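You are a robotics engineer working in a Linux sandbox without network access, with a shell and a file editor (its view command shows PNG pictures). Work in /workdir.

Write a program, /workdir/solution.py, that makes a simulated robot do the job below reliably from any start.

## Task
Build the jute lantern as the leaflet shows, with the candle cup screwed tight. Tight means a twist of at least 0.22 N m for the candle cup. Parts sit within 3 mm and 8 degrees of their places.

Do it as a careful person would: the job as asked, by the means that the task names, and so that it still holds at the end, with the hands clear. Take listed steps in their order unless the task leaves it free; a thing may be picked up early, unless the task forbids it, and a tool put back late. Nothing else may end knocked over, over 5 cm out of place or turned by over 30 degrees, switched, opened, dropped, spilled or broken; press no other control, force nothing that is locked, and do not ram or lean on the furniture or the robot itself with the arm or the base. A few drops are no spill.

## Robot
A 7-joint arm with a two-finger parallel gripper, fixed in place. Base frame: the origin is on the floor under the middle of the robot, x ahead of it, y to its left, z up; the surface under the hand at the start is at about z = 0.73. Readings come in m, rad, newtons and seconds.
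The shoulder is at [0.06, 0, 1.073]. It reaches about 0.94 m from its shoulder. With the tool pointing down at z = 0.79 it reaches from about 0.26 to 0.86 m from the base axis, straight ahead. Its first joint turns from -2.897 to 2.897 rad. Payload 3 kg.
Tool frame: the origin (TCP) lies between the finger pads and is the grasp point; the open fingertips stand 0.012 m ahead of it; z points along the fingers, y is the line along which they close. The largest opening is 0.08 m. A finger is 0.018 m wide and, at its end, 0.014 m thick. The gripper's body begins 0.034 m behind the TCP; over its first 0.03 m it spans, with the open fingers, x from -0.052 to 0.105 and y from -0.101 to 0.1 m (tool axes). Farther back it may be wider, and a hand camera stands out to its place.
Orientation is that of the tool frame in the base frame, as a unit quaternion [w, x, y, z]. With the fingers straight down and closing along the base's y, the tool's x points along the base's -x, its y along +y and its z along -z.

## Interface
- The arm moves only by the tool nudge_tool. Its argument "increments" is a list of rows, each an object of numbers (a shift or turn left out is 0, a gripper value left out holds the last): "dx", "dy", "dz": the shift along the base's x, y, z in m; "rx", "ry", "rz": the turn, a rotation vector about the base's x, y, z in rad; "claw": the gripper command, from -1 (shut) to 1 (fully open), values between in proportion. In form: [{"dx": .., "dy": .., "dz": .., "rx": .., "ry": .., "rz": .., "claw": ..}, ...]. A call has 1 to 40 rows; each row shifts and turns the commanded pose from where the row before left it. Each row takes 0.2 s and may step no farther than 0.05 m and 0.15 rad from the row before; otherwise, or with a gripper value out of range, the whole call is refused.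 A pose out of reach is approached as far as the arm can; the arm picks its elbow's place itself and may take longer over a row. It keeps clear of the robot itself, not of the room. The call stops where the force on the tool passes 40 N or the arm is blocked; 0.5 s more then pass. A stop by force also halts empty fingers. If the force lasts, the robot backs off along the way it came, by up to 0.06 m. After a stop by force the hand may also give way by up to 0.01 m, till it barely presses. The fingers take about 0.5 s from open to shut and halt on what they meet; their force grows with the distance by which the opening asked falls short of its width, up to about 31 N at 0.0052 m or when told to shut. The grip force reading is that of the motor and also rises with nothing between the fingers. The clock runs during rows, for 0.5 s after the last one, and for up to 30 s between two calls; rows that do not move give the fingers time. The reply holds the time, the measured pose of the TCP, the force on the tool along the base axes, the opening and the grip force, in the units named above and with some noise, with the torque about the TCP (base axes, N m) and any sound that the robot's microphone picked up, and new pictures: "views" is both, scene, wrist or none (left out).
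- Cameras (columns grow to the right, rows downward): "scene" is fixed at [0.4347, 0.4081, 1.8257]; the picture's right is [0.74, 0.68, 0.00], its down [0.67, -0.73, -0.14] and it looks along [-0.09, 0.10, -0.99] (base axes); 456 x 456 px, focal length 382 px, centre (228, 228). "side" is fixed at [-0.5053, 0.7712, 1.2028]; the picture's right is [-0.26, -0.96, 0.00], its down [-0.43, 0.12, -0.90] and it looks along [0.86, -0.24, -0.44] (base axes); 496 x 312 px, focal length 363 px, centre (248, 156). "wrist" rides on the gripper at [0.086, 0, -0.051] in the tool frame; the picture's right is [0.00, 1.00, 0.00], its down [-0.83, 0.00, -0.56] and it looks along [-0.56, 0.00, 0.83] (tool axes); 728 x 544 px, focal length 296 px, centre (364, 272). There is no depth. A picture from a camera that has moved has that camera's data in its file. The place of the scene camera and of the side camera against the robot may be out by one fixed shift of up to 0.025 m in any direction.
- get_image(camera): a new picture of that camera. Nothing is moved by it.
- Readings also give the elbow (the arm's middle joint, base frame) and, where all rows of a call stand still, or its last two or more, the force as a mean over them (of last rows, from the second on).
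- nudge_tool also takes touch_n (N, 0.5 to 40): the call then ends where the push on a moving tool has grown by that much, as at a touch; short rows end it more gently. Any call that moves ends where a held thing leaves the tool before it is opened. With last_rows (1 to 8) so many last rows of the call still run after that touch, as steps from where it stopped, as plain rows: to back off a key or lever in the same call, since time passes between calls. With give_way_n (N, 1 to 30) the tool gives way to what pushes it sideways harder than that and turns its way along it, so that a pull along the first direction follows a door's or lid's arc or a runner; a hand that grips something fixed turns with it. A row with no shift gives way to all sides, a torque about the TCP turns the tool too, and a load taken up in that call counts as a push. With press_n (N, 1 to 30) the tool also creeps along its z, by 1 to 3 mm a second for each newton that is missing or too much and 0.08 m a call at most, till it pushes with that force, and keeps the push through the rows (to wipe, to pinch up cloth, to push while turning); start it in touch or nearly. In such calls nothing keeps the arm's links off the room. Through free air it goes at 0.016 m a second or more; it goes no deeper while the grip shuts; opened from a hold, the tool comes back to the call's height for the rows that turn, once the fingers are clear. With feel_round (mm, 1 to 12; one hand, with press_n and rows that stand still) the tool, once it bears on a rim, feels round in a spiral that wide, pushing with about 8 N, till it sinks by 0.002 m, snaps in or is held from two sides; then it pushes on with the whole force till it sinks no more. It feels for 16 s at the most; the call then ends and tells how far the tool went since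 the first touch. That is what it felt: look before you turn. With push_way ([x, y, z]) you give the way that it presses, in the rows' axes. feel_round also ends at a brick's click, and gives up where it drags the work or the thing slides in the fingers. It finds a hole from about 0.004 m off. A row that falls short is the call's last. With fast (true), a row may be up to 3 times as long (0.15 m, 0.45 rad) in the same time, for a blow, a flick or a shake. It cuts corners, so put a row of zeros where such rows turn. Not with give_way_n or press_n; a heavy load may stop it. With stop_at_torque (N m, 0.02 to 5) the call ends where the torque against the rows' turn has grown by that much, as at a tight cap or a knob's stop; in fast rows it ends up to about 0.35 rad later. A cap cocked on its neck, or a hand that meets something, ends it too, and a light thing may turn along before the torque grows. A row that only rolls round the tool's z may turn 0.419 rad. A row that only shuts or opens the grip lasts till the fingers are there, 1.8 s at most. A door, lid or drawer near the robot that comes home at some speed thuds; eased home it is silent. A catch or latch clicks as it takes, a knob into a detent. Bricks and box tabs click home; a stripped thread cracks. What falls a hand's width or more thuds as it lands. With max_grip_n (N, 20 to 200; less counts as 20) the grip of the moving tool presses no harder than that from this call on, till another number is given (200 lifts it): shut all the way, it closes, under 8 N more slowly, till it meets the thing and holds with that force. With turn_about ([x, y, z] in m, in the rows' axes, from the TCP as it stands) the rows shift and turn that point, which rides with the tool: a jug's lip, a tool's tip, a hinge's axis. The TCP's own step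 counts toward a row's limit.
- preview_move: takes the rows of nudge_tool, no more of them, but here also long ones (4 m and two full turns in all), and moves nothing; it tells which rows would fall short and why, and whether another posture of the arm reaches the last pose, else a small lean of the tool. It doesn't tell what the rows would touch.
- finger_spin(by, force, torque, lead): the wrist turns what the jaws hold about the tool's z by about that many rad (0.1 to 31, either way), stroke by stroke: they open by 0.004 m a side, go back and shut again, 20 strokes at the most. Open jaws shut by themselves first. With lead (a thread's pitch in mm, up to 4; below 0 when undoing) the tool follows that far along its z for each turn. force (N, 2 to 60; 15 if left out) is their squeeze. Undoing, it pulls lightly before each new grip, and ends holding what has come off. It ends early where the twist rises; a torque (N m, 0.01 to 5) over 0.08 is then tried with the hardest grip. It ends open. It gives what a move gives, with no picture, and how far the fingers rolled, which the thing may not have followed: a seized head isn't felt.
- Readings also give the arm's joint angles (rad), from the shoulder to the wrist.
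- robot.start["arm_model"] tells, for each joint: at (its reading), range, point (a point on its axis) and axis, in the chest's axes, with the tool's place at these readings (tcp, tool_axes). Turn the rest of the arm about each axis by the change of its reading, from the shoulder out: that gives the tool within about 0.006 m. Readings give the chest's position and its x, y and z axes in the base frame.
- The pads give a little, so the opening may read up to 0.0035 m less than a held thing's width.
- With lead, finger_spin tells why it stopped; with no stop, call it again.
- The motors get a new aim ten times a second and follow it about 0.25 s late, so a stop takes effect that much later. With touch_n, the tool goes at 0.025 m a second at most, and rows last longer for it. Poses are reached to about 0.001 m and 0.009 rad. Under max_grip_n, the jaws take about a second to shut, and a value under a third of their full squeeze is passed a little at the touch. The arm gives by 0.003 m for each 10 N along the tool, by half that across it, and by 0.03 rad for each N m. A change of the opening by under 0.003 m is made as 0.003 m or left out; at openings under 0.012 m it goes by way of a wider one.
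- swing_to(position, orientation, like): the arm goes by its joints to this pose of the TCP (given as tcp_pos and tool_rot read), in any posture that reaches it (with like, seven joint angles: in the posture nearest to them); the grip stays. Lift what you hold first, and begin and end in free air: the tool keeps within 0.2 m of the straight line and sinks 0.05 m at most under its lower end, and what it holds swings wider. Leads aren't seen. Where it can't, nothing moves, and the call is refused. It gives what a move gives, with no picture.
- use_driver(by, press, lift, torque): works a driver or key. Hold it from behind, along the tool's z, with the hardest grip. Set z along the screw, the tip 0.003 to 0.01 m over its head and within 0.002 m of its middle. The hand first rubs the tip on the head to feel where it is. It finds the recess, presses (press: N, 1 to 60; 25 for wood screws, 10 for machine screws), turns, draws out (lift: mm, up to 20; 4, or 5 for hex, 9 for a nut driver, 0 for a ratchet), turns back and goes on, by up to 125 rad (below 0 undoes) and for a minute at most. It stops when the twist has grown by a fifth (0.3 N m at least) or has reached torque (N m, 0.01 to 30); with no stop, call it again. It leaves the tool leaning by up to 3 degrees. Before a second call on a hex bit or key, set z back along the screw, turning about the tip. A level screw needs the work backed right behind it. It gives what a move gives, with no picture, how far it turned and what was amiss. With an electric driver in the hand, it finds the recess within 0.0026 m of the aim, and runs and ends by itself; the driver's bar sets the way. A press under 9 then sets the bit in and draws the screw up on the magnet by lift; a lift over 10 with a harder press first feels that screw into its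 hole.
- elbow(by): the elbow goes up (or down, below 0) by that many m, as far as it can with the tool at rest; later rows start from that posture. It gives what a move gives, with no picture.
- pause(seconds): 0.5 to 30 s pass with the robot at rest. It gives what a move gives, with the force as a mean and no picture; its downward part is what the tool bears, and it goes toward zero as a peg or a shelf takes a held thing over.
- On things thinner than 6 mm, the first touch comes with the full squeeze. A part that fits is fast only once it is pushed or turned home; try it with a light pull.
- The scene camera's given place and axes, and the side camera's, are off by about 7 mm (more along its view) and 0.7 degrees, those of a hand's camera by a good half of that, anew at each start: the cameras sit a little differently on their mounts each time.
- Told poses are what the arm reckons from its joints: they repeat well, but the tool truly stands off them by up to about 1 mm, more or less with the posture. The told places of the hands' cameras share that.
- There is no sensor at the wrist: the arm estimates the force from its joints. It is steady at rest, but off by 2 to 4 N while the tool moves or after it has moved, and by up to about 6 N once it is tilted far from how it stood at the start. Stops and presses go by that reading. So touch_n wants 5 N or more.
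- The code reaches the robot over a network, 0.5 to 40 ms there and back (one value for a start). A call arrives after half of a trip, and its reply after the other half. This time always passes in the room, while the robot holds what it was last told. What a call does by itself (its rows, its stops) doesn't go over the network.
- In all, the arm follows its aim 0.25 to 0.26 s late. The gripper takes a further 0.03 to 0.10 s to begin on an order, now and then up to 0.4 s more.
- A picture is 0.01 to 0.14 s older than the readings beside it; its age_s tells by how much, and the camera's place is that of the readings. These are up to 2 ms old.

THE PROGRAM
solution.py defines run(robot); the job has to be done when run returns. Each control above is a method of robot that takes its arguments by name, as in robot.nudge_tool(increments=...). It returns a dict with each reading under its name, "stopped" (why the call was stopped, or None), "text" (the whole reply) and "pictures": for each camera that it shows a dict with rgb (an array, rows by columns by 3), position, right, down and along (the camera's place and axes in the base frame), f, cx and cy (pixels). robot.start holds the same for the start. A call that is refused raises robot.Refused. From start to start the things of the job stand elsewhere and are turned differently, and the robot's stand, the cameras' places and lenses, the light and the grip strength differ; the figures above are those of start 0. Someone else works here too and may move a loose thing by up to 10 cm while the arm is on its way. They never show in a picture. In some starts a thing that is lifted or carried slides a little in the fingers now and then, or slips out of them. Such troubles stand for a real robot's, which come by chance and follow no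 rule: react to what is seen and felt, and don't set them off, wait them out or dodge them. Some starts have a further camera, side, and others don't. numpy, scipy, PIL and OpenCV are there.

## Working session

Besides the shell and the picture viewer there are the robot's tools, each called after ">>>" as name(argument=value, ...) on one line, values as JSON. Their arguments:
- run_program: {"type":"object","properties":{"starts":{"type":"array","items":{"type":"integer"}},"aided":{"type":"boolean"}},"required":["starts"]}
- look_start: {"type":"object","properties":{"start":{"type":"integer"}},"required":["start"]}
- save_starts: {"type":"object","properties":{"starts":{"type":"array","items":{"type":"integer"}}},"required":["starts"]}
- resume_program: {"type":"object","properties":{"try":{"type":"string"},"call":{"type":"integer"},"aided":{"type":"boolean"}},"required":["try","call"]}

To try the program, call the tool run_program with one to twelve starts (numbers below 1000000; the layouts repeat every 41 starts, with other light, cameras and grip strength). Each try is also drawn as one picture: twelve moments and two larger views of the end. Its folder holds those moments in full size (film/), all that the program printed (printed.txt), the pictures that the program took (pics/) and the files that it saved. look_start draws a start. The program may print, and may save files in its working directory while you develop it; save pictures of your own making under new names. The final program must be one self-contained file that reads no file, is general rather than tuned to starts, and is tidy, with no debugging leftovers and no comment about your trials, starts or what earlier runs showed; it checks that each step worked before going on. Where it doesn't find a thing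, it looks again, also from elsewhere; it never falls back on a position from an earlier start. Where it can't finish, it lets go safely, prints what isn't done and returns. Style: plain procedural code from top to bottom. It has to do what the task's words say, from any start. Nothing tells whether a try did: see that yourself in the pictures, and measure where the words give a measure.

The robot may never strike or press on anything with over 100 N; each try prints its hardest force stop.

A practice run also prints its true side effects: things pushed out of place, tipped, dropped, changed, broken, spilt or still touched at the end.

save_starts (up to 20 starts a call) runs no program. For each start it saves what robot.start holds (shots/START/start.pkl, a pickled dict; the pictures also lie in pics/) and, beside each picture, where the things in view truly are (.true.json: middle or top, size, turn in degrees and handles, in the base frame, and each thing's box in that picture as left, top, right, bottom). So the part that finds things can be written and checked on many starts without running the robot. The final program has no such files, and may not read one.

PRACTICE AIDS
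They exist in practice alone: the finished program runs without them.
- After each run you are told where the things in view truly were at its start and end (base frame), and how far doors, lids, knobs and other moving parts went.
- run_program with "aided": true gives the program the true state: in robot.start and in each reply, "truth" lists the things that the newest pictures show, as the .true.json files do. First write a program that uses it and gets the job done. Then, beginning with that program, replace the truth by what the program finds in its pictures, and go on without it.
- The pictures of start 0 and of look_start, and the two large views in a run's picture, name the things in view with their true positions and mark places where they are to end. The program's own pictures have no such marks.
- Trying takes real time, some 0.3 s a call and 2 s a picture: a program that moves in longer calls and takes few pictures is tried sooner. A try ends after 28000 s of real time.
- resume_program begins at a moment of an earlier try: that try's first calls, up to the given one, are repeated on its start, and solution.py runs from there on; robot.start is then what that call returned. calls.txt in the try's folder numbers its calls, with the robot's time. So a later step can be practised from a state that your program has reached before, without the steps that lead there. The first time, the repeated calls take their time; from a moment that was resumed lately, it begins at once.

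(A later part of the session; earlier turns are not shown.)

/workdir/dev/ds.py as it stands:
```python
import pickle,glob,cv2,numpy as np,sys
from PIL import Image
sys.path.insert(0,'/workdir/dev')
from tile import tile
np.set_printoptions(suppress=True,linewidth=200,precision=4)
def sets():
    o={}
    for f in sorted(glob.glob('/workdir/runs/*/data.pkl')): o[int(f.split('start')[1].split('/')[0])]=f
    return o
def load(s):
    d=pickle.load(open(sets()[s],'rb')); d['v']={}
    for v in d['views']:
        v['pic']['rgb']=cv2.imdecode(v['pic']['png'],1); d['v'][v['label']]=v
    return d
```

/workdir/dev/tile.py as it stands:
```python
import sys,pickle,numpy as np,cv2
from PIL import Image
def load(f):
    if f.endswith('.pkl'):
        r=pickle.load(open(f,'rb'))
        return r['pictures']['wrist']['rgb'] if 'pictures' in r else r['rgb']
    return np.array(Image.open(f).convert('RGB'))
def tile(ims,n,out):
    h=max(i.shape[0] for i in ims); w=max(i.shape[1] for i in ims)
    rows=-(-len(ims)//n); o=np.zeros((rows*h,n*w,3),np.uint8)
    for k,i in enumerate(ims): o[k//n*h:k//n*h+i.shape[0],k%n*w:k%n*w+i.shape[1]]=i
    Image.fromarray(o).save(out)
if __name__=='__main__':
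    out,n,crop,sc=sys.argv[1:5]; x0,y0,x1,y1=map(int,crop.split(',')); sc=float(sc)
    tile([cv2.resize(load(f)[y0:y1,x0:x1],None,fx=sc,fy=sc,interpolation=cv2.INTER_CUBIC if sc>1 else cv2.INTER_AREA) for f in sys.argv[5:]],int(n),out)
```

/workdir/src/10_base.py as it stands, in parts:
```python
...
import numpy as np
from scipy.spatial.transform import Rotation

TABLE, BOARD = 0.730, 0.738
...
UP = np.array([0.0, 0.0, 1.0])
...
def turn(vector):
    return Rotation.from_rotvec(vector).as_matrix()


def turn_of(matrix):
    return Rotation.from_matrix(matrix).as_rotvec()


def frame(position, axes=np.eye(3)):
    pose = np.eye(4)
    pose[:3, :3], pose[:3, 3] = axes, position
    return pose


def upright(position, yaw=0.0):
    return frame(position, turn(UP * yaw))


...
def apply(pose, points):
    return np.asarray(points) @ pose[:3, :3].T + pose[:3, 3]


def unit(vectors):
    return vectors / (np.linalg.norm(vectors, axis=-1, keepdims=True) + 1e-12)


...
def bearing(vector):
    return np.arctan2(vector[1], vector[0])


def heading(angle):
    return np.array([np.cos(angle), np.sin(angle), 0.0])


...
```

```bash
cd /workdir; python - <<'E'
import sys; sys.path.insert(0,'dev')
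from ds import *
d=load(9)
for v in d['views']: print(v['label'],v['tool'][:3,3],v['tool'][:3,2].round(2),v['joints'])
s=pickle.load(open('shots/0/start.pkl','rb'))
import pprint; pprint.pprint(s['arm_model'],width=200); print([ (k,s[k]) for k in s if k not in('pictures','arm_model','text')])
E
sed -n 75,100p runs/019_start9/calls.txt | tr '\n' ';'
```

```text
survey [0.2725 0.3513 1.0648] [-0.27 -0.34 -0.9 ] [1.077, -0.126, -0.068, 2.183, 0.035, 1.527, 0.087]
board0 [0.5023 0.1783 0.9948] [-0.41 -0.15 -0.9 ] [0.71, 0.152, -0.346, 2.044, 0.059, 1.405, -0.007]
board1 [0.0442 0.5884 0.9945] [-0.03 -0.44 -0.9 ] [1.431, 0.485, 0.188, 1.552, -0.035, 1.56, 0.131]
footA0 [0.3255 0.3918 0.9523] [ 0.    0.01 -1.  ] [1.121, -0.045, -0.147, 2.463, -0.007, 0.719, 1.211]
footB0 [0.2736 0.403  0.9315] [ 0.  0. -1.] [1.164, -0.045, -0.08, 2.532, -0.01, 0.653, 1.314]
footA1 [0.3124 0.4395 0.9534] [-0. -0. -1.] [1.119, 0.045, -0.07, 2.344, 0.007, 0.756, 0.272]
footB1 [0.2739 0.4031 0.9314] [ 0.01 -0.   -1.  ] [1.131, -0.045, -0.047, 2.531, -0.016, 0.653, 0.321]
footA2 [0.2636 0.454  0.9537] [-0.01 -0.   -1.  ] [1.143, 0.023, 0.005, 2.372, 0.005, 0.754, -0.63]
footB2 [0.2741 0.4031 0.9311] [ 0.01  0.   -1.  ] [1.101, -0.045, -0.019, 2.534, -0.007, 0.646, -0.684]
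footA3 [0.2255 0.4221 0.9533] [ 0. -0. -1.] [1.171, -0.098, 0.026, 2.522, -0.002, 0.721, -1.578]
footB3 [0.2744 0.402  0.9313] [-0.   -0.01 -1.  ] [1.11, -0.044, -0.028, 2.527, -0.003, 0.661, -1.682]
footA4 [0.2294 0.377  0.9537] [-0.    0.01 -1.  ] [1.262, -0.218, -0.119, 2.653, -0.035, 0.702, -2.503]
footB4 [0.2745 0.4034 0.9315] [ 0. -0. -1.] [1.236, -0.042, -0.154, 2.525, -0.012, 0.658, -2.581]
partA0 [0.6414 0.0646 0.8505] [-0. -0. -1.] [0.744, 0.545, -0.639, 2.066, 0.508, 0.691, -0.328]
partB0 [0.5801 0.0598 0.8503] [ 0.  0. -1.] [0.824, 0.398, -0.675, 2.299, 0.463, 0.574, -0.311]
partA1 [0.5734 0.1531 0.8588] [ 0.    0.01 -1.  ] [0.962, 0.394, -0.649, 2.26, 0.435, 0.602, -0.271]
partB1 [0.5124 0.1371 0.8497] [-0. -0. -1.] [1.031, 0.265, -0.688, 2.48, 0.361, 0.483, -0.227]
partA2 [0.5528 0.2328 0.8948] [-0. -0. -1.] [0.955, 0.293, -0.51, 2.234, 0.225, 0.665, -2.124]
partB2 [0.598  0.1896 0.8633] [-0.01  0.   -1.  ] [0.806, 0.426, -0.464, 2.135, 0.321, 0.651, -2.29]
partA3 [0.5858 0.2686 0.8951] [ 0. -0. -1.] [0.913, 0.401, -0.45, 2.065, 0.255, 0.724, -2.107]
partB3 [0.632  0.2286 0.8634] [-0.  0. -1.] [0.801, 0.534, -0.44, 1.957, 0.34, 0.724, -2.251]
partA4 [0.396  0.2189 0.8494] [-0.01  0.01 -1.  ] [1.248, 0.059, -0.649, 2.723, 0.124, 0.374, -0.023]
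partB4 [0.3408 0.1884 0.8502] [ 0. -0. -1.] [1.178, -0.12, -0.651, 2.916, -0.248, 0.326, 0.257]
partA5 [0.4473 0.3253 0.8948] [ 0.01 -0.   -1.  ] [1.468, 0.223, -0.752, 2.375, 0.257, 0.613, -1.892]
partB5 [0.4947 0.2833 0.8632] [-0.01  0.   -1.  ] [1.312, 0.356, -0.709, 2.318, 0.426, 0.593, -2.131]
partA6 [0.4813 0.2887 0.8502] [ 0.  0. -1.] [1.548, 0.466, -0.899, 2.327, 0.658, 0.613, -0.401]
partB6 [0.4283 0.2583 0.8492] [-0. -0. -1.] [1.695, 0.312, -1.0, 2.538, 0.567, 0.504, -0.34]
partA7 [0.4818 0.362  0.8946] [-0. -0. -1.] [2.717, -0.691, -1.96, 2.138, -0.846, 0.908, -1.138]
partB7 [0.5278 0.3207 0.8638] [-0.    0.01 -1.  ] [2.683, -0.763, -2.044, 2.096, -0.915, 0.876, -1.22]
partA8 [0.4642 0.4644 0.9196] [-0.    0.01 -1.  ] [2.857, -1.339, -1.599, 1.857, -1.353, 1.475, -0.332]
partB8 [0.4633 0.4647 0.9197] [-0.  0. -1.] [2.855, -1.358, -1.587, 1.859, -1.367, 1.492, -0.328]
partA9 [0.4622 0.465  0.9198] [-0.    0.01 -1.  ] [2.857, -1.361, -1.583, 1.861, -1.37, 1.494, -0.316]
partB9 [0.4612 0.4663 0.9181] [ 0.  0. -1.] [2.861, -1.339, -1.6, 1.862, -1.36, 1.475, -0.297]
partA10 [0.4498 0.4686 0.918 ] [ 0.01  0.01 -1.  ] [2.857, -1.335, -1.599, 1.892, -1.361, 1.459, -0.255]
partB10 [0.4458 0.4695 0.9161] [ 0.01  0.01 -1.  ] [2.859, -1.335, -1.602, 1.899, -1.361, 1.456, -0.237]
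partA11 [0.4453 0.4696 0.9194] [ 0.01  0.01 -1.  ] [2.859, -1.332, -1.597, 1.899, -1.356, 1.459, -0.237]
partB11 [0.4453 0.4696 0.9194] [ 0.01  0.01 -1.  ] [2.859, -1.33, -1.597, 1.899, -1.356, 1.459, -0.229]
partA12 [0.4445 0.4697 0.9193] [ 0.01  0.01 -1.  ] [2.859, -1.33, -1.597, 1.901, -1.356, 1.457, -0.227]
partB12 [0.4434 0.4699 0.9193] [ 0.01  0.01 -1.  ] [2.859, -1.328, -1.597, 1.902, -1.354, 1.457, -0.216]
partA13 [0.442  0.4706 0.9196] [ 0.01  0.02 -1.  ] [2.854, -1.339, -1.592, 1.911, -1.365, 1.456, -0.202]
partB13 [0.4406 0.4709 0.9194] [ 0.01  0.02 -1.  ] [2.854, -1.339, -1.592, 1.913, -1.365, 1.456, -0.201]
partA14 [0.4409 0.4718 0.9202] [ 0.01  0.02 -1.  ] [2.857, -1.319, -1.6, 1.909, -1.351, 1.442, -0.195]
partB14 [0.4411 0.4721 0.9193] [ 0.01  0.02 -1.  ] [2.859, -1.321, -1.602, 1.909, -1.353, 1.44, -0.194]
{'at': [0.80041, -0.16616, 0.00105, 2.46947, -0.00017, 0.83811, 0.80146],
 'axis': [[0.0, 0.0, 1.0], [-0.7176, 0.6965, 0.0], [-0.1152, -0.1187, 0.9862], [-0.7183, 0.6957, -0.0002], [0.5174, 0.534, -0.6687], [-0.7184, 0.6956, -0.0003], [0.0004, 0.0, -1.0]],
 'point': [[0.06, 0.0, 0.0], [0.06, 0.0, 0.0], [0.0236, -0.0375, 0.3116], [0.0802, 0.0209, 0.3253], [0.3172, 0.2656, 0.1299], [0.3172, 0.2656, 0.1299], [0.3785, 0.3288, 0.0229]],
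 'range': [[-2.86234, 2.86234], [-1.72788, 1.72788], [-2.86234, 2.86234], [0.10472, 3.03687], [-2.86234, 2.86234], [-0.57596, 3.12414], [-3.64774, 2.07694]],
 'slides': [False, False, False, False, False, False, False],
 'tcp': [0.3785, 0.3288, -0.0771],
 'tool_axes': [[-1.0, -0.0001, -0.0004], [-0.0001, 1.0, 0.0], [0.0004, 0.0, -1.0]]}
[('stopped', None), ('t', 0.0), ('tcp_pos', [0.3784, 0.3288, 0.9958]), ('tool_rot', [0.0, 0.0, 1.0, 0.0]), ('force', [0.0, 0.0, 0.0]), ('ft_torque', [0.0, 0.0, 0.0]), ('grip_width', 0.0802), ('finger_force', 0.0), ('joint angles', [0.801, -0.166, 0.002, 2.47, 0.0, 0.838, 0.801]), ('elbow', [0.0802, 0.021, 1.3981]), ('chest position', [0.0001, 0.0, 1.073]), ('chest axes', [[1.0, 0.0, 0.0], [0.0, 1.0, 0.0], [0.0, 0.0, 1.0]])]
75 76.7 s nudge_tool;76 76.7 s get_image;77 77.7 s nudge_tool;78 79.3 s nudge_tool;79 80.0 s nudge_tool;80 80.0 s get_image;81 80.8 s nudge_tool;82 80.8 s get_image;83 81.5 s nudge_tool;84 82.3 s nudge_tool;85 83.0 s nudge_tool;86 83.0 s get_image;87 83.8 s nudge_tool;88 83.8 s get_image;89 84.5 s nudge_tool;90 85.3 s nudge_tool;91 86.1 s nudge_tool;92 86.1 s get_image;93 86.8 s nudge_tool;94 86.8 s get_image;95 87.6 s nudge_tool;96 88.3 s nudge_tool;97 89.1 s nudge_tool;98 89.1 s get_image;99 89.8 s nudge_tool;100 89.8 s get_image;
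```

```bash
cd /workdir; cat >> dev/ds.py <<'E'
def nominal(v):
    p=v['pic']; A=np.array([p['right'],p['down'],p['along']]).T; return np.array(p['position']),A
def pr(v,X):
    P,A=nominal(v); q=(np.array(X)-P)@A; return q[:2]/q[2]*v['pic']['f']+[364,272]
def crop(img,c,h,size=300):
    sc=size/(2*h); M=np.array([[sc,0,-(c[0]-h)*sc+(sc-1)/2],[0,sc,-(c[1]-h)*sc+(sc-1)/2]],float)
    return cv2.warpAffine(img,M,(size,size),flags=cv2.INTER_CUBIC)
FEET={0:(.35,.52,-45),1:(.343,-.315,-135),5:(.385,.414,-45),6:(.565,.12,-90),8:(.615,.17,-90),9:(.315,.414,-45),11:(.465,.22,-90)}
E
python - <<'E'
import sys; sys.path.insert(0,'dev')
from ds import *
ims=[]
for s in (0,5,8):
    d=load(s); f=FEET[s]
    for k in ('footA0','footA2','footB0','footB1','footB3'):
        v=d['v'][k]; ims.append(crop(v['pic']['rgb'],pr(v,[f[0],f[1],0.872]),55,340))
tile(ims,5,'v/a.png')
E
```

```text
(no output)
```

View /workdir/v/a.png

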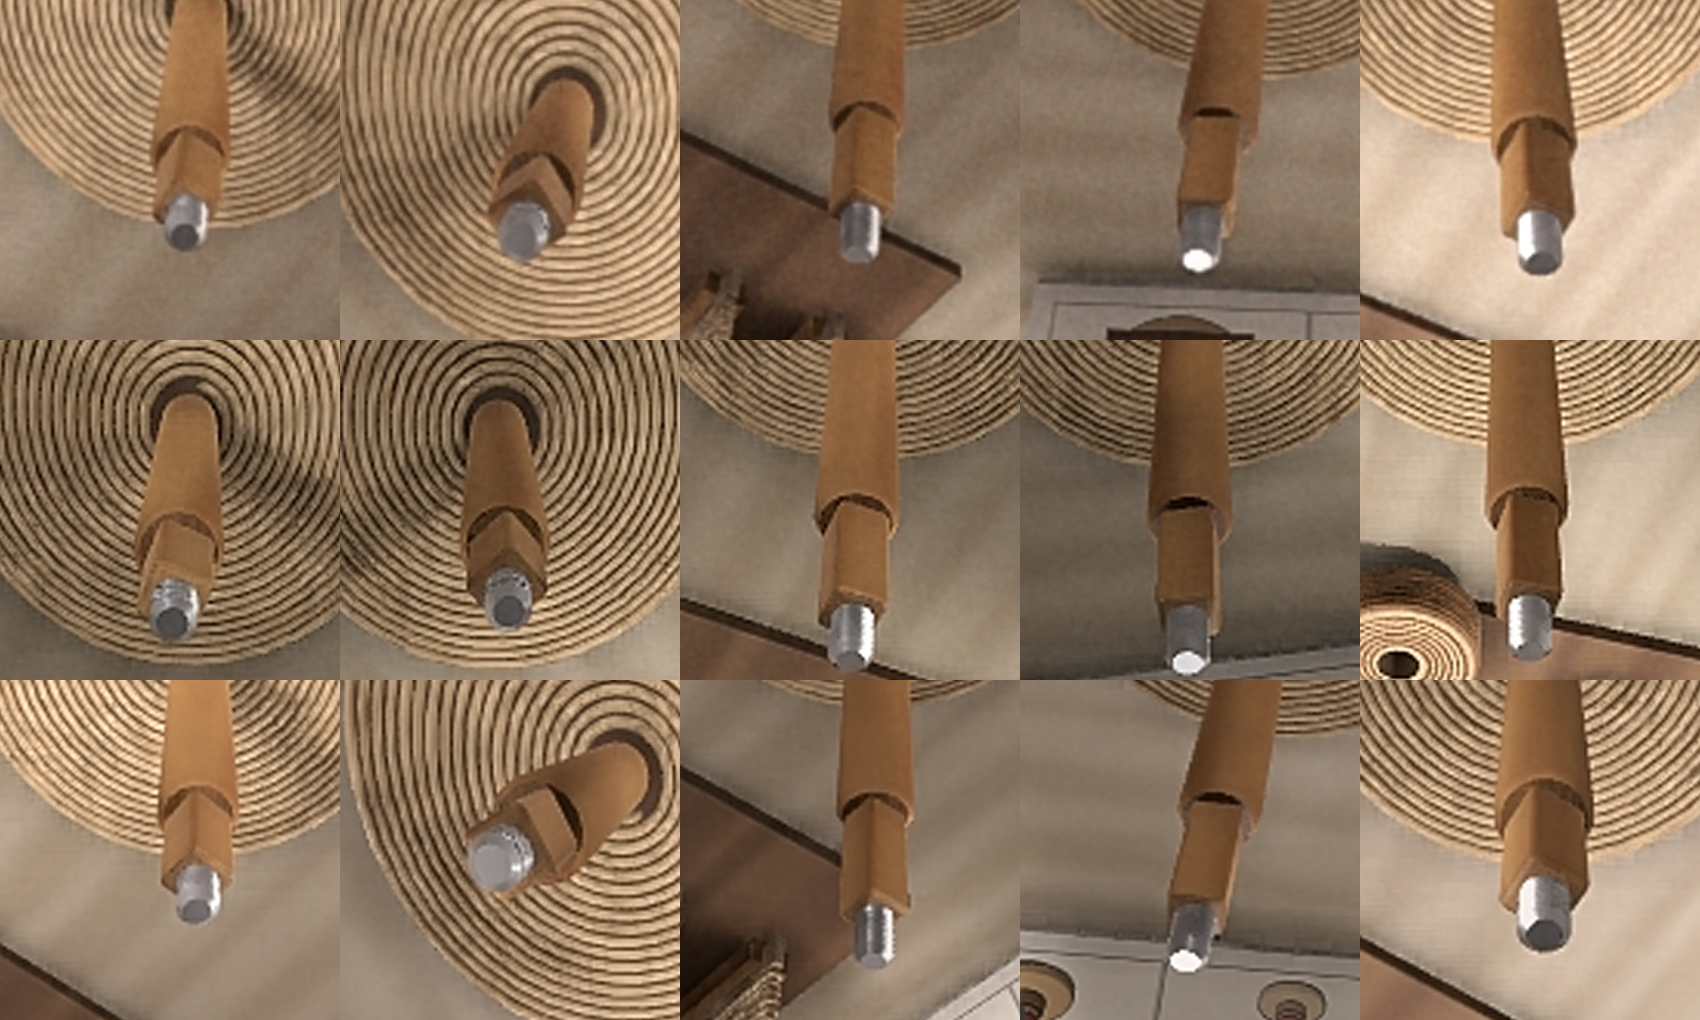

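```bash
cd /workdir; cat > src/20_shapes.py <<'E'


# ---------------------------------------------------------------- shapes
# An edge sample is a row of five vectors: its point, the edge's direction, the normals of the two faces that
# meet there, and the side on which it is darker (zero if that depends on the background).

def ring(radius, z, face=1, wall=1, dark=0):
    """The rim of a round face that looks up (face 1) or down; wall -1 is a hole's; dark -1 is darker inside."""
    angles = np.linspace(0, 2 * np.pi, int(np.clip(radius * 3000, 20, 80)), endpoint=False)
    out = np.c_[np.cos(angles), np.sin(angles), 0 * angles]
    return np.stack([out * radius + UP * z, np.cross(UP, out), out * 0 + UP * face, out * wall, out * dark], 1)


def line(start, end, first, second, dark=(0, 0, 0)):
    start, end = np.array(start, float), np.array(end, float)
    count = int(np.clip(np.linalg.norm(end - start) / 0.003, 4, 24))
    shares = (np.arange(count) + 0.75) / (count + 0.5)
    return np.array([[start + (end - start) * share, unit(end - start), first, second, dark] for share in shares])


def around(edges, count=4):
    """The edges, repeated evenly round the vertical."""
    return np.concatenate([edges @ turn(UP * 2 * np.pi * k / count).T for k in range(count)])


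def square(half, z, face=1, wall=1, dark=0, length=None):
    length = length or half
    return around(line([half, -length, z], [half, length, z], UP * face, [wall, 0, 0], [dark, 0, 0]))


def posts(half, low, high):
    return around(line([half, half, low], [half, half, high], [1, 0, 0], [0, 1, 0]))


def shape(*edges, barrels=(), light=1.0):
    """Barrels are round walls (radius, from, to) seen by their outline; light weighs brightness against hue."""
    return SimpleNamespace(edges=np.concatenate(edges), barrels=barrels, light=light)
E
cat > src/30_vision.py <<'E'


# ---------------------------------------------------------------- pictures

def snap(w):
    """A picture from the hand's camera, with the tool's pose and the parts of the picture that the hand leaves free."""
    return make_view(w.robot.get_image(camera="wrist")["pictures"]["wrist"], w.tool, w.width, w.mount)


def make_view(picture, tool, width, mount):
    left, _, right = np.linalg.svd(np.array([picture["right"], picture["down"], picture["along"]]).T)
    rgb = picture["rgb"].astype(np.float32)
    view = SimpleNamespace(rgb=rgb, told=frame(picture["position"], left @ right), tool=tool, f=picture["f"],
                           centre=np.array([picture["cx"], picture["cy"]]) - 0.5)
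    view.camera = view.told @ mount
    free = np.full(rgb.shape[:2], 255, np.uint8)
    for low, high in finger_boxes(width):
        corners = np.array(np.meshgrid(*zip(low - 0.002, high + 0.001))).reshape(3, -1).T
        cv2.fillConvexPoly(free, cv2.convexHull(project(view, apply(tool, corners)).astype(np.int32)), 0)
    free[int(project(view, apply(tool, [0.022, 0, -0.033]))[1]):] = 0
    free[:3] = free[:, :3] = free[:, -3:] = 0
    view.free = free
    return view


def project(view, points):
    local = (np.asarray(points) - view.camera[:3, 3]) @ view.camera[:3, :3]
    return local[..., :2] / np.maximum(local[..., 2:], 1e-3) * view.f + view.centre


def sample(image, pixels, how=cv2.INTER_LINEAR):
    grid = np.clip(pixels, -99, 9999).astype(np.float32)
    return cv2.remap(image, grid[..., 0], grid[..., 1], how, borderMode=cv2.BORDER_REPLICATE)


def in_sight(view, pixels):
    return sample(view.free, pixels.reshape(-1, 1, 2), cv2.INTER_NEAREST).reshape(pixels.shape[:-1]) > 0


def outline(view, form, pose):
    """The shape's edge samples that face the camera: points, pixels, normals in the picture and darker sides."""
    eye = apply(np.linalg.inv(pose), view.camera[:3, 3])
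    edges = [form.edges]
    for radius, low, high in form.barrels:
        if np.hypot(*eye[:2]) > 1.5 * radius:
            for side in (-1, 1):
                rim = heading(bearing(eye) + side * np.arccos(radius / np.hypot(*eye[:2]))) * radius
                edges.append(line(rim + UP * low, rim + UP * high, unit(eye - rim), unit(eye - rim)))
    edges = np.concatenate(edges)
    sight = unit(eye - edges[:, 0])
    edges = edges[((edges[:, 2:4] * sight[:, None]).sum(2).max(1) > 0.05)
                  & (np.abs((edges[:, 1] * sight).sum(1)) < 0.985)]
    points = apply(pose, edges[:, 0])
    pixels = project(view, points)
    along, dark = (project(view, apply(pose, edges[:, 0] + edges[:, k] * 1e-4)) - pixels for k in (1, 4))
    normals = unit(along)[:, ::-1] * [-1, 1]
    keep = in_sight(view, pixels) if len(pixels) else np.zeros(0, bool)
    return points[keep], pixels[keep], normals[keep], np.sign((dark * normals).sum(1).round(9))[keep]


def nearest_edges(view, form, pixels, normals, dark, spread):
    """How far along its normal each sample's edge lies in the picture, and how clear that edge is (0 to 1)."""
    steps = np.arange(-np.ceil(2.5 * spread) - 2, np.ceil(2.5 * spread) + 2.1, 0.5)
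    across = pixels[:, None] + steps[:, None] * normals[:, None]
    along = (normals[:, ::-1] * [-1, 1])[:, None]
    colours = sum(sample(view.rgb, across + along * k, cv2.INTER_CUBIC) for k in (-1.2, 0, 1.2)) / 3
    mean = colours.mean(1, keepdims=True) + 12
    slope = gaussian_filter1d(colours, 1.3, axis=1, order=1) * 2 / np.linalg.norm(mean, axis=2, keepdims=True)
    light = (slope * unit(mean)).sum(2)
    hue = np.linalg.norm(slope - light[..., None] * unit(mean), axis=2)
    strength = np.hypot(light * form.light, hue * 3)
    before, here, after = strength[:, 2:-4], strength[:, 3:-3], strength[:, 4:-2]
    peak = (here >= before) & (here > after) & (light[:, 3:-3] * dark[:, None] <= 0)
    offsets = steps[3:-3] + 0.25 * (after - before) / np.maximum(2 * here - before - after, 1e-9)
    clear = peak * here ** 2 / (here ** 2 + 0.06 ** 2)
    best = (peak * here / (here + 0.15) * np.exp(-0.5 * (offsets / spread) ** 2)).argmax(1)
    rows = np.arange(len(best))
    return np.where(peak[rows, best], offsets[rows, best], 0), clear[rows, best]


def fit(views, form, pose, slack, spreads=(3, 2, 1.5, 1, 1), mount_slack=None):
    """Moves the shape until its edges lie on those in the pictures.

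    slack tells how far it may shift along and turn about its own axes. With mount_slack the camera's seat on
    the hand is fitted as well. Gives the pose and the share of the edges that were found.
    """
    slack = np.r_[slack, np.zeros(6) if mount_slack is None else mount_slack]
    total, found = np.zeros(12), 0.0
    for spread in spreads:
        slopes, offsets, clears = [np.zeros((0, 12))], [[]], [[]]
        for view in views:
            points, pixels, normals, dark = outline(view, form, pose)
            if len(points):
                offset, clear = nearest_edges(view, form, pixels, normals, dark, spread)
                local = apply(np.linalg.inv(view.camera), points)
                pull = np.c_[normals * view.f, -((pixels - view.centre) * normals).sum(1)] / local[:, 2:]
                own = pull @ view.camera[:3, :3].T @ pose[:3, :3]
                arms = apply(np.linalg.inv(pose), points)
                slopes.append(np.c_[own, np.cross(arms, own), -pull, -np.cross(local, pull)] * slack)
                offsets.append(offset)
                clears.append(clear)
        slopes, offsets, clears = np.concatenate(slopes), np.concatenate(offsets), np.concatenate(clears)
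        if len(offsets) < 12:
            return pose, 0.0
        step = np.zeros(12)
        for scale in (1.0, 0.7, 0.5, 0.4):
            weights = clears / (1 + ((offsets - slopes @ step) / (scale * spread)) ** 2) / spread ** 2
            step = np.linalg.solve((slopes.T * weights) @ slopes + np.eye(12), (slopes.T * weights) @ offsets - total)
        total += step
        found = np.mean(clears * np.exp(-((offsets - slopes @ step) / 0.9) ** 2))
        step = step * slack
        pose = pose @ frame(step[:3], turn(step[3:6]))
        for view in views:
            view.camera = view.camera @ frame(step[6:9], turn(step[9:]))
    return pose, found
E
cat > src/25_clear.py <<'E'


# ---------------------------------------------------------------- the hand's outline

def finger_boxes(opening):
    """The fingers as boxes (low corner, high corner) in the tool's frame."""
    boxes = []
    for half, inner, outer, low, high in ((0.009, 0, 0.014, -0.008, 0.012), (0.0105, 0, 0.021, -0.02, -0.008),
                                          (0.0105, 0, 0.028, -0.036, -0.02)):
        boxes.append([[-half, opening / 2 + inner, low], [half, opening / 2 + outer, high]])
        boxes.append([[-half, -opening / 2 - outer, low], [half, -opening / 2 - inner, high]])
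    return np.array(boxes)
E
sed -i 's/^from scipy.spatial.transform import Rotation/from scipy.ndimage import gaussian_filter1d\nfrom scipy.spatial.transform import Rotation/' src/10_base.py
cat > dev/env.py <<'E'
import glob,sys
sys.path.insert(0,'/workdir/dev')
from ds import *
for _f in sorted(glob.glob('/workdir/src/*.py')): exec(compile(open(_f).read(),_f,'exec'))
def mk(v,mount=np.eye(4)): return make_view(v['pic'],v['tool'],v['width'],mount)
def overlay(view,form,pose,size=400,h=None,c=None,show=True):
    pts,px,n,dark=outline(view,form,pose)
    if not len(px): return np.zeros((size,size,3),np.uint8)
    if c is None: c=(px.min(0)+px.max(0))/2
    if h is None: h=(px.max(0)-px.min(0)).max()/2*1.15+6
    img=view.rgb.copy(); img[view.free==0]*=0.75
    im=crop(np.clip(img*min(2.0,150/max(40,crop(img,c,h,20).mean())),0,255).astype(np.uint8),c,h,size); sc=size/(2*h)
    off,cl=nearest_edges(view,form,px,n,dark,1)
    for p,o,k in zip(px,off,cl):
        q=(p-c+h)*sc+(sc-1)/2
        if show: cv2.circle(im,tuple((q*16).astype(int).tolist()),14,(0,255,0) if k>.3 and abs(o)<.7 else (255,0,0) if k>.3 else (0,100,255),-1,cv2.LINE_AA,4)
    return im
E
cat > dev/t_foot.py <<'E'
from env import *
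def FOOTS(R=.064,zt=.024,r=.0065,zs=.136,t=.004,ze=.156,s=.003,st=.002):
    return shape(ring(R,zt),ring(R,0,-1),ring(r,zt,-1),ring(r,zs),posts(t,zs+.001,ze-.001),ring(st,.166),barrels=[(R,0,zt),(r,zt,zs),(s,ze+.001,.165)],light=.3)
if __name__=='__main__':
  ims=[]
  for s in (0,5,8):
    d=load(s); f=FEET[s]; V=[mk(v) for v in d['views'] if v['label'].startswith('foot')]
    F=FOOTS(); pose=upright([f[0],f[1],TABLE],np.radians(f[2]))
    pose,q=fit(V,F,pose,[.01,.01,0,0,0,0],(10,8,6,4,3,2,2,1.5,1,1),[.01,.01,.01,.02,.02,.02])
    m=np.linalg.inv(V[0].told)@V[0].camera
    print(s,pose[:3,3],q,m[:3,3]*1000,turn_of(m[:3,:3]))
    ims+=[overlay(V[k],F,pose,560) for k in (2,)]+[overlay(V[k],F,pose,560,45,project(V[k],pose[:3,3]+UP*.148)) for k in (4,3)]
  tile(ims,3,'v/a.png')
E
python dev/t_foot.py
```

```text
0 [0.3494 0.5206 0.73  ] 0.40722311264991523 [ -1.6686  -0.0255 -11.1348] [-0.0088 -0.0002 -0.0072]
5 [0.3858 0.4139 0.73  ] 0.44814146799104077 [ -1.2049   2.1384 -15.4967] [ 0.0035  0.0051 -0.0075]
8 [0.6173 0.1686 0.73  ] 0.3647572530958118 [ -0.7188  -1.9911 -12.6111] [-0.0308 -0.014   0.0024]
```

View /workdir/v/a.png

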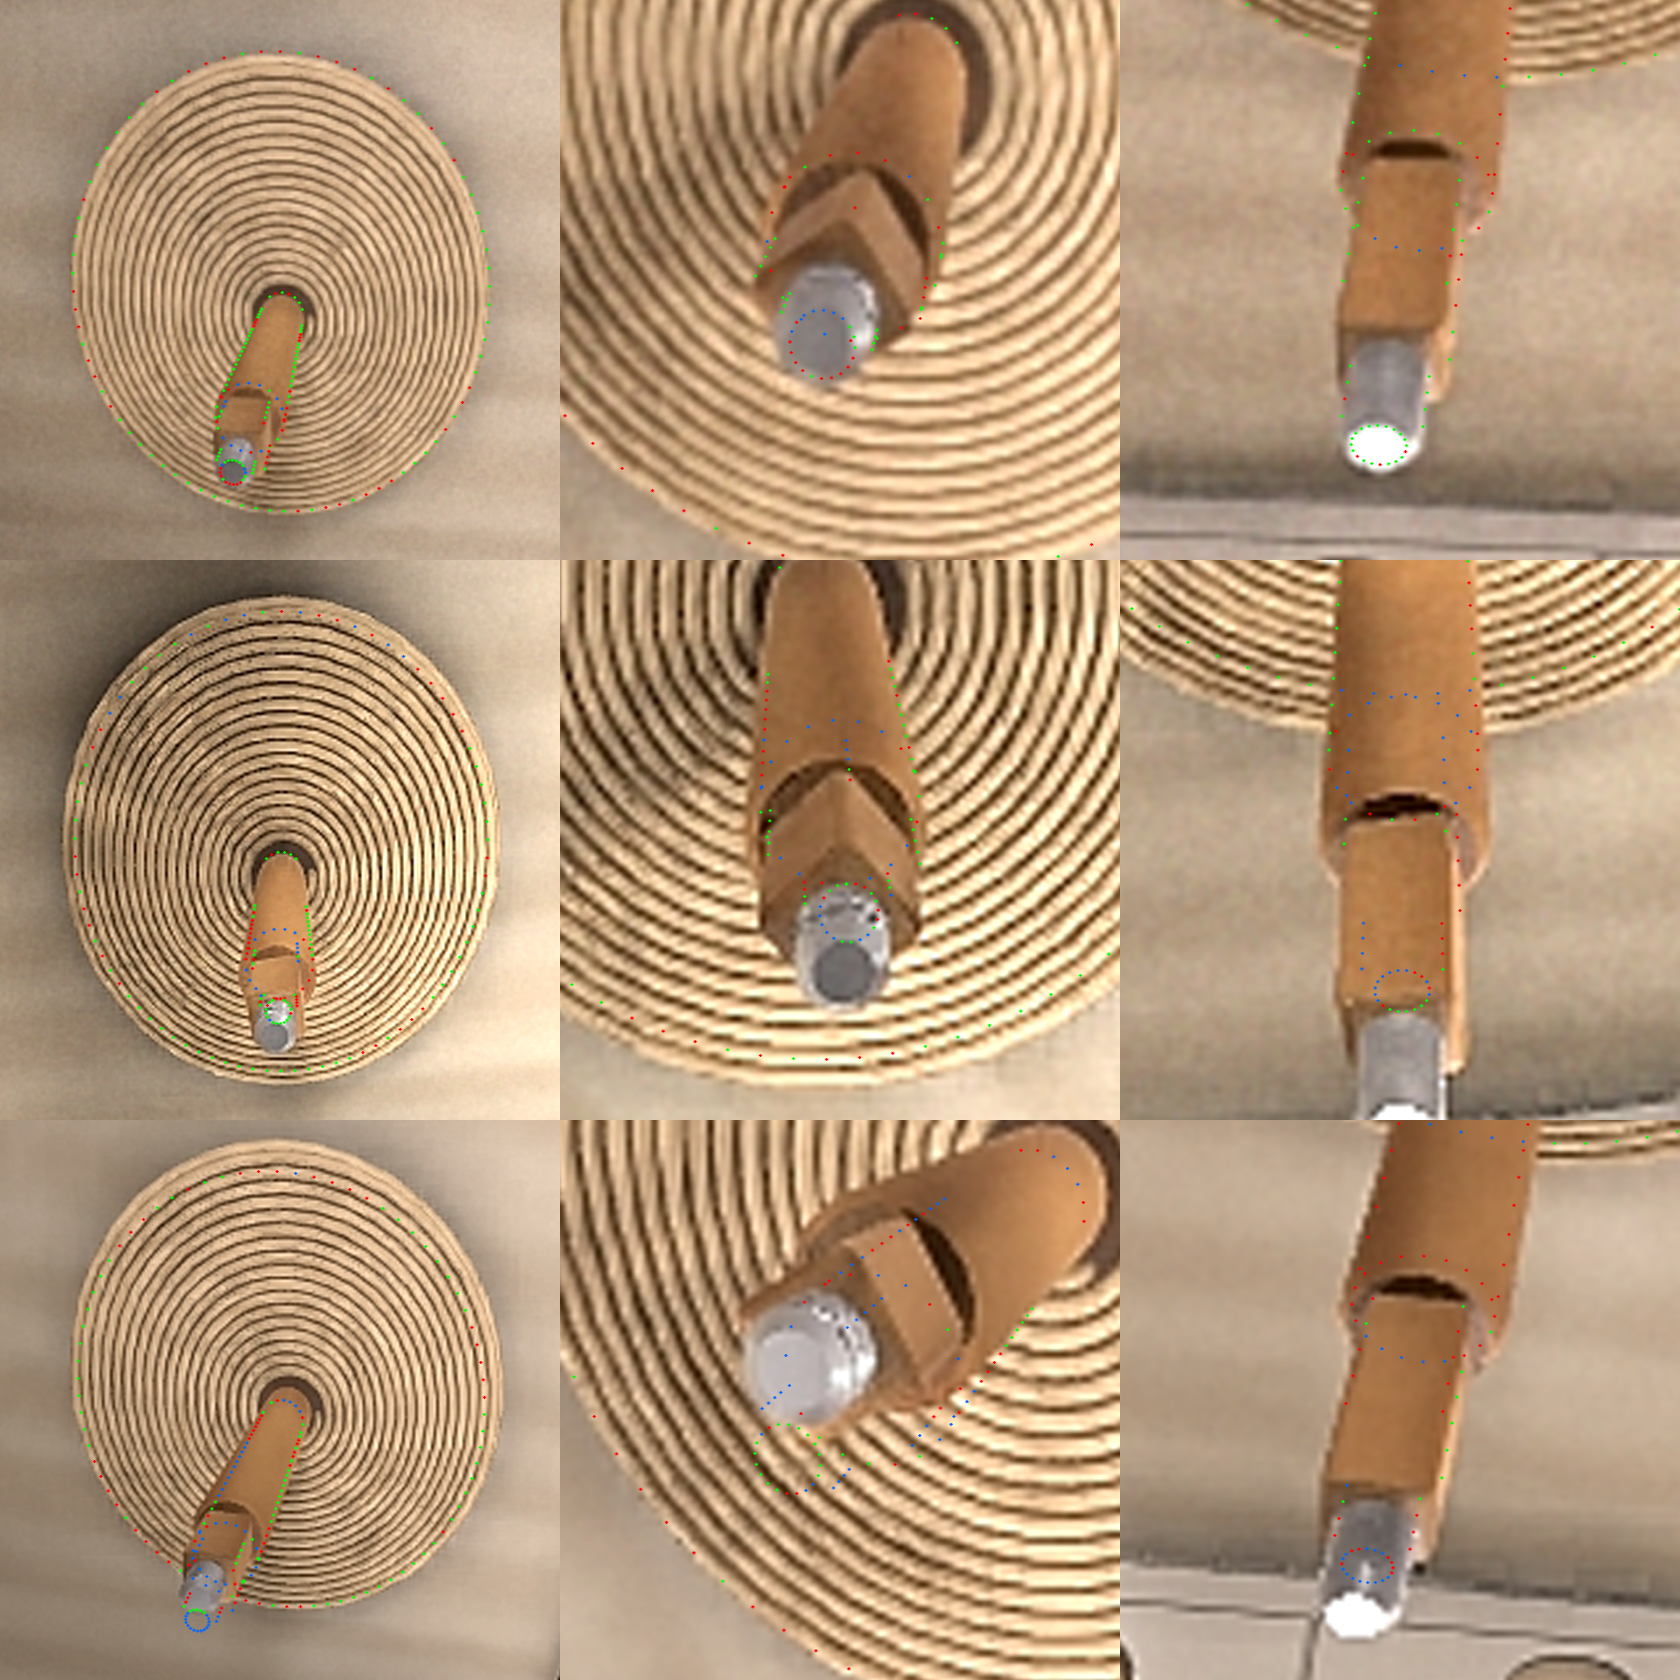

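```bash
cd /workdir; python - <<'E'
s=open('src/30_vision.py').read()
s=s.replace("""    steps = np.arange(-np.ceil(2.5 * spread) - 2, np.ceil(2.5 * spread) + 2.1, 0.5)
""","""    blur = np.clip(0.5 * spread, 0.7, 2.5)
    reach = np.ceil(2.5 * spread + 3 * blur)
    steps = np.arange(-reach, reach + 0.1, 0.5)
""").replace("for k in (-1.2, 0, 1.2)) / 3","for k in np.array([-1.5, 0, 1.5]) * blur) / 3").replace("gaussian_filter1d(colours, 1.3, axis=1, order=1) * 2 /","gaussian_filter1d(colours, 2 * blur, axis=1, order=1) * 3 * blur /")
open('src/30_vision.py','w').write(s)
E
cat > dev/t_foot.py <<'E'
from env import *
def FOOTS(R=.065,zt=.024,r=.0065,zs=.136,t=.004,ze=.156,s=.003,st=.002,light=.3):
    return shape(ring(R,zt),ring(R,0,-1),ring(r,zt,-1),ring(r,zs),posts(t,zs+.001,ze-.001),ring(st,.166),barrels=[(R,0,zt),(r,zt,zs),(s,ze+.001,.165)],light=light)
MS=[.003,.003,.007,.007,.007,.007]
if __name__=='__main__':
  ims=[]
  for s in FEET:
    d=load(s); f=FEET[s]; V=[mk(v) for v in d['views'] if v['label'].startswith('foot')]
    F=FOOTS(); pose=upright([f[0],f[1],TABLE],np.radians(f[2]))
    pose,q=fit(V,F,pose,[.01,.01,0,0,0,0],(10,8,6,5,4,4,3,3,2,2,1.5,1,1),MS)
    m=np.linalg.inv(V[0].told)@V[0].camera
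    print(s,pose[:3,3]-[f[0],f[1],0],q,m[:3,3]*1000,turn_of(m[:3,:3]))
    if s in(5,8,9): ims+=[overlay(V[k],F,pose,500) for k in (2,)]+[overlay(V[k],F,pose,500,45,project(V[k],pose[:3,3]+UP*.148)) for k in (4,3)]
  tile(ims,3,'v/a.png')
E
python dev/t_foot.py
```

```text
0 [-0.0003  0.0005  0.73  ] 0.40161598852986874 [ -1.9407   0.0995 -12.7141] [-0.0086  0.0009 -0.005 ]
1 [-0.0007  0.0005  0.73  ] 0.32991228584989196 [-4.6042  0.0902  3.2411] [-0.0105 -0.0019 -0.0018]
5 [ 0.001  -0.0001  0.73  ] 0.3973267110124667 [-0.0288  0.4961 -6.3579] [ 0.0133 -0.0018 -0.0057]
6 [0.0012 0.0005 0.73  ] 0.34757417307905203 [  0.4523  -1.4395 -10.5104] [-0.0051  0.0036 -0.0112]
8 [0.0009 0.0009 0.73  ] 0.3986334135128751 [-2.2952 -0.1032  1.031 ] [-0.011  -0.0048 -0.0068]
9 [ 0.0006 -0.0016  0.73  ] 0.3420248580030524 [ 2.5953 -0.3509 -3.3067] [-0.0109 -0.003   0.0046]
11 [0.001  0.0005 0.73  ] 0.392778123704177 [ 4.4483 -2.2359  0.519 ] [-0.0121 -0.0075  0.003 ]
```

View /workdir/v/a.png

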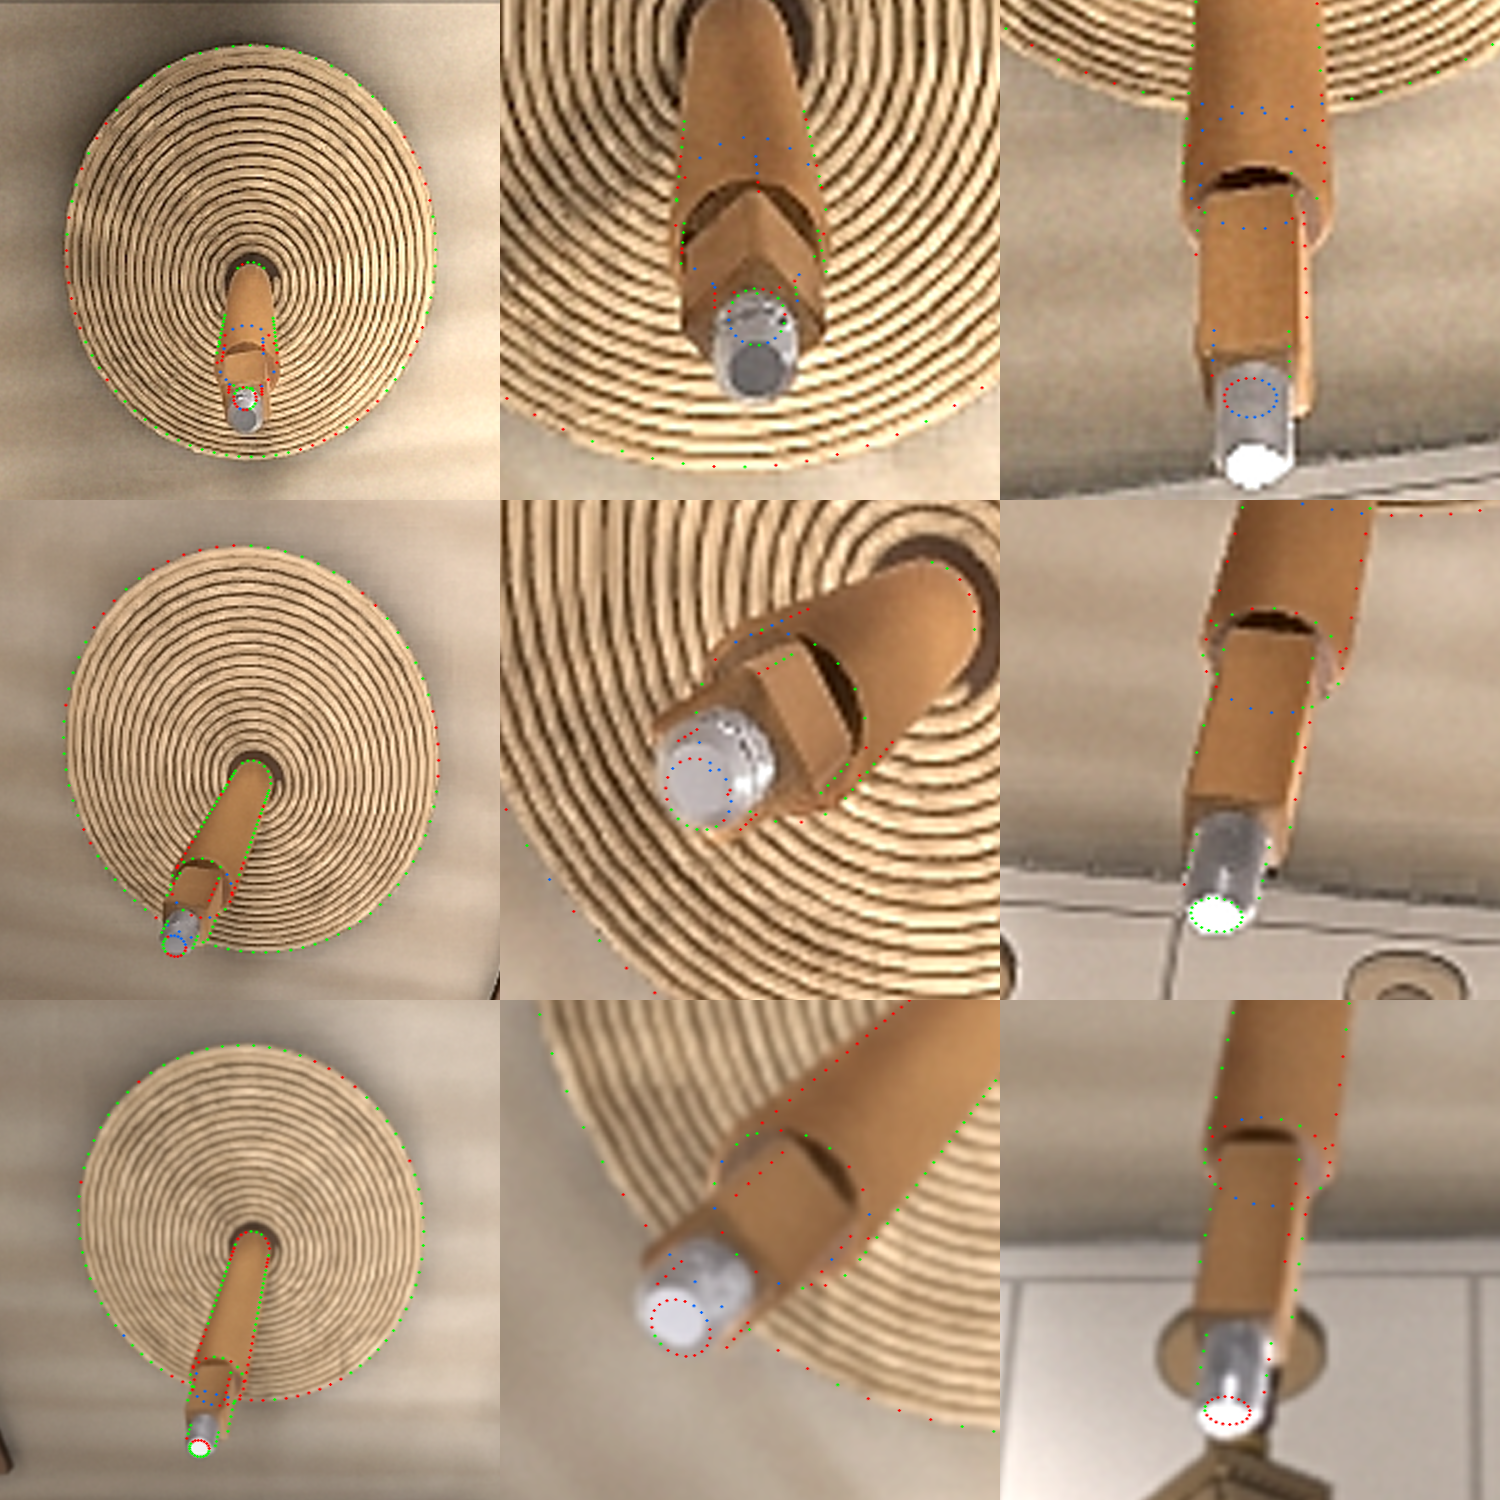

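```bash
cd /workdir; cat > dev/t_cal.py <<'E'
from env import *
from scipy.optimize import least_squares
import time
NOM=frame([0.0861,0,-0.0525],np.array([[0,1,0],[-0.8269,0,-0.5624],[-0.5624,0,0.8269]]).T)
u,_,vt=np.linalg.svd(NOM[:3,:3]); NOM[:3,:3]=u@vt
def ortho(view,centre,half,res):
    g=np.arange(-half,half,res); P=np.dstack(np.meshgrid(g,g)+(np.zeros((len(g),len(g))),))+centre
    px=project(view,P); return sample(view.rgb,px,cv2.INTER_CUBIC),in_sight(view,px),px
def feats(view,centre,half=.36,res=.0008):
    im,ok,px=ortho(view,centre,half,res)
    g=np.log(im.mean(2).clip(0)+20); g=g-cv2.GaussianBlur(g,(0,0),12); g=np.clip(128+g*160,0,255).astype(np.uint8)
    m=cv2.erode(ok.astype(np.uint8),np.ones((9,9)))
    sift=cv2.SIFT_create(1500,contrastThreshold=.03,enable_precise_upscale=True); k,dsc=sift.detectAndCompute(g,m)
    p=np.array([a.pt for a in k]); 
    return p*res,sample(px.astype(np.float32),p[None])[0],dsc
def matches(V,centre):
    Fs=[feats(v,centre) for v in V]; M=[]
    for i in range(len(V)):
        for j in range(i):
            mm=[a for a,b in cv2.BFMatcher().knnMatch(Fs[i][2],Fs[j][2],k=2) if a.distance<.75*b.distance]
            for a in mm:
                if np.linalg.norm(Fs[i][0][a.queryIdx]-Fs[j][0][a.trainIdx])<.02: M.append([i,j,*Fs[i][1][a.queryIdx],*Fs[j][1][a.trainIdx]])
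    return np.array(M)
def resid(C,V,M,z=False):
    i,j=M[:,0].astype(int),M[:,1].astype(int); f=V[0].f; c=V[0].centre
    a=np.einsum('nij,nj->ni',C[i,:3,:3],unit(np.c_[(M[:,2:4]-c)/f,np.ones(len(M))])); b=np.einsum('nij,nj->ni',C[j,:3,:3],unit(np.c_[(M[:,4:6]-c)/f,np.ones(len(M))]))
    t=C[j,:3,3]-C[i,:3,3]
    return (np.cross(a,b)*t).sum(1)/np.sqrt((np.cross(a,t)**2).sum(1)+(np.cross(b,t)**2).sum(1))*f
def solve(V,M,T):
    f=lambda x: np.r_[resid(T@frame(x[:3],turn(x[3:])),V,M),x/[.003,.003,.007,.007,.007,.007]*.3]
    x=np.zeros(6)
    for sc in(3,1,.4): r=least_squares(f,x,loss='cauchy',f_scale=sc,x_scale=.003); x=r.x
    return x,np.median(abs(r.fun))*1.48
if __name__=='__main__':
  out={}
  for s in sets():
    d=load(s); vs=[v for v in d['views'] if v['label'][:4] in('foot','surv','boar')]; V=[mk(v) for v in vs]
    t=time.time(); c=d['v']['footB0']['tool'][:3,3]*[1,1,0]+UP*.745; M=matches(V,c)
    T1=np.array([v.told for v in V]); T2=np.array([v.tool@NOM for v in V]); T3=T1.copy()
    for k,v in enumerate(V): T3[k,:3,3]=v.tool[:3,3]+T1[k,:3,:3]@NOM[:3,:3].T@NOM[:3,3]
    for n,T in(('told',T1),('mix ',T3)):
        x,e=solve(V,M,T); print(s,n,len(M),(x*1000).round(2),round(e,3))
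    out[s]=M
  pickle.dump(out,open('/tmp/matches.pkl','wb'))
E
time python dev/t_cal.py
```

```text
Traceback (most recent call last):
  File "/workdir/dev/t_cal.py", line 38, in <module>
    t=time.time(); c=d['v']['footB0']['tool'][:3,3]*[1,1,0]+UP*.745; M=matches(V,c)
                                                                       ~~~~~~~^^^^^
  File "/workdir/dev/t_cal.py", line 17, in matches
    Fs=[feats(v,centre) for v in V]; M=[]
        ~~~~~^^^^^^^^^^
  File "/workdir/dev/t_cal.py", line 10, in feats
    im,ok,px=ortho(view,centre,half,res)
             ~~~~~^^^^^^^^^^^^^^^^^^^^^^
  File "/workdir/dev/t_cal.py", line 8, in ortho
    px=project(view,P); return sample(view.rgb,px,cv2.INTER_CUBIC),in_sight(view,px),px
                                                                   ~~~~~~~~^^^^^^^^^
  File "/workdir/src/30_vision.py", line 37, in in_sight
    return sample(view.free, pixels.reshape(-1, 1, 2), cv2.INTER_NEAREST).reshape(pixels.shape[:-1]) > 0
           ~~~~~~^^^^^^^^^^^^^^^^^^^^^^^^^^^^^^^^^^^^^^^^^^^^^^^^^^^^^^^^
  File "/workdir/src/30_vision.py", line 33, in sample
    return cv2.remap(image, grid[..., 0], grid[..., 1], how, borderMode=cv2.BORDER_REPLICATE)
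           ~~~~~~~~~^^^^^^^^^^^^^^^^^^^^^^^^^^^^^^^^^^^^^^^^^^^^^^^^^^^^^^^^^^^^^^^^^^^^^^^^^
cv2.error: OpenCV(4.12.0) /io/opencv/modules/imgproc/src/imgwarp.cpp:1713: error: (-215:Assertion failed) dst.cols < SHRT_MAX && dst.rows < SHRT_MAX && src.cols < SHRT_MAX && src.rows < SHRT_MAX in function 'remap'


real	0m0.981s
user	0m0.974s
sys	0m0.176s
```

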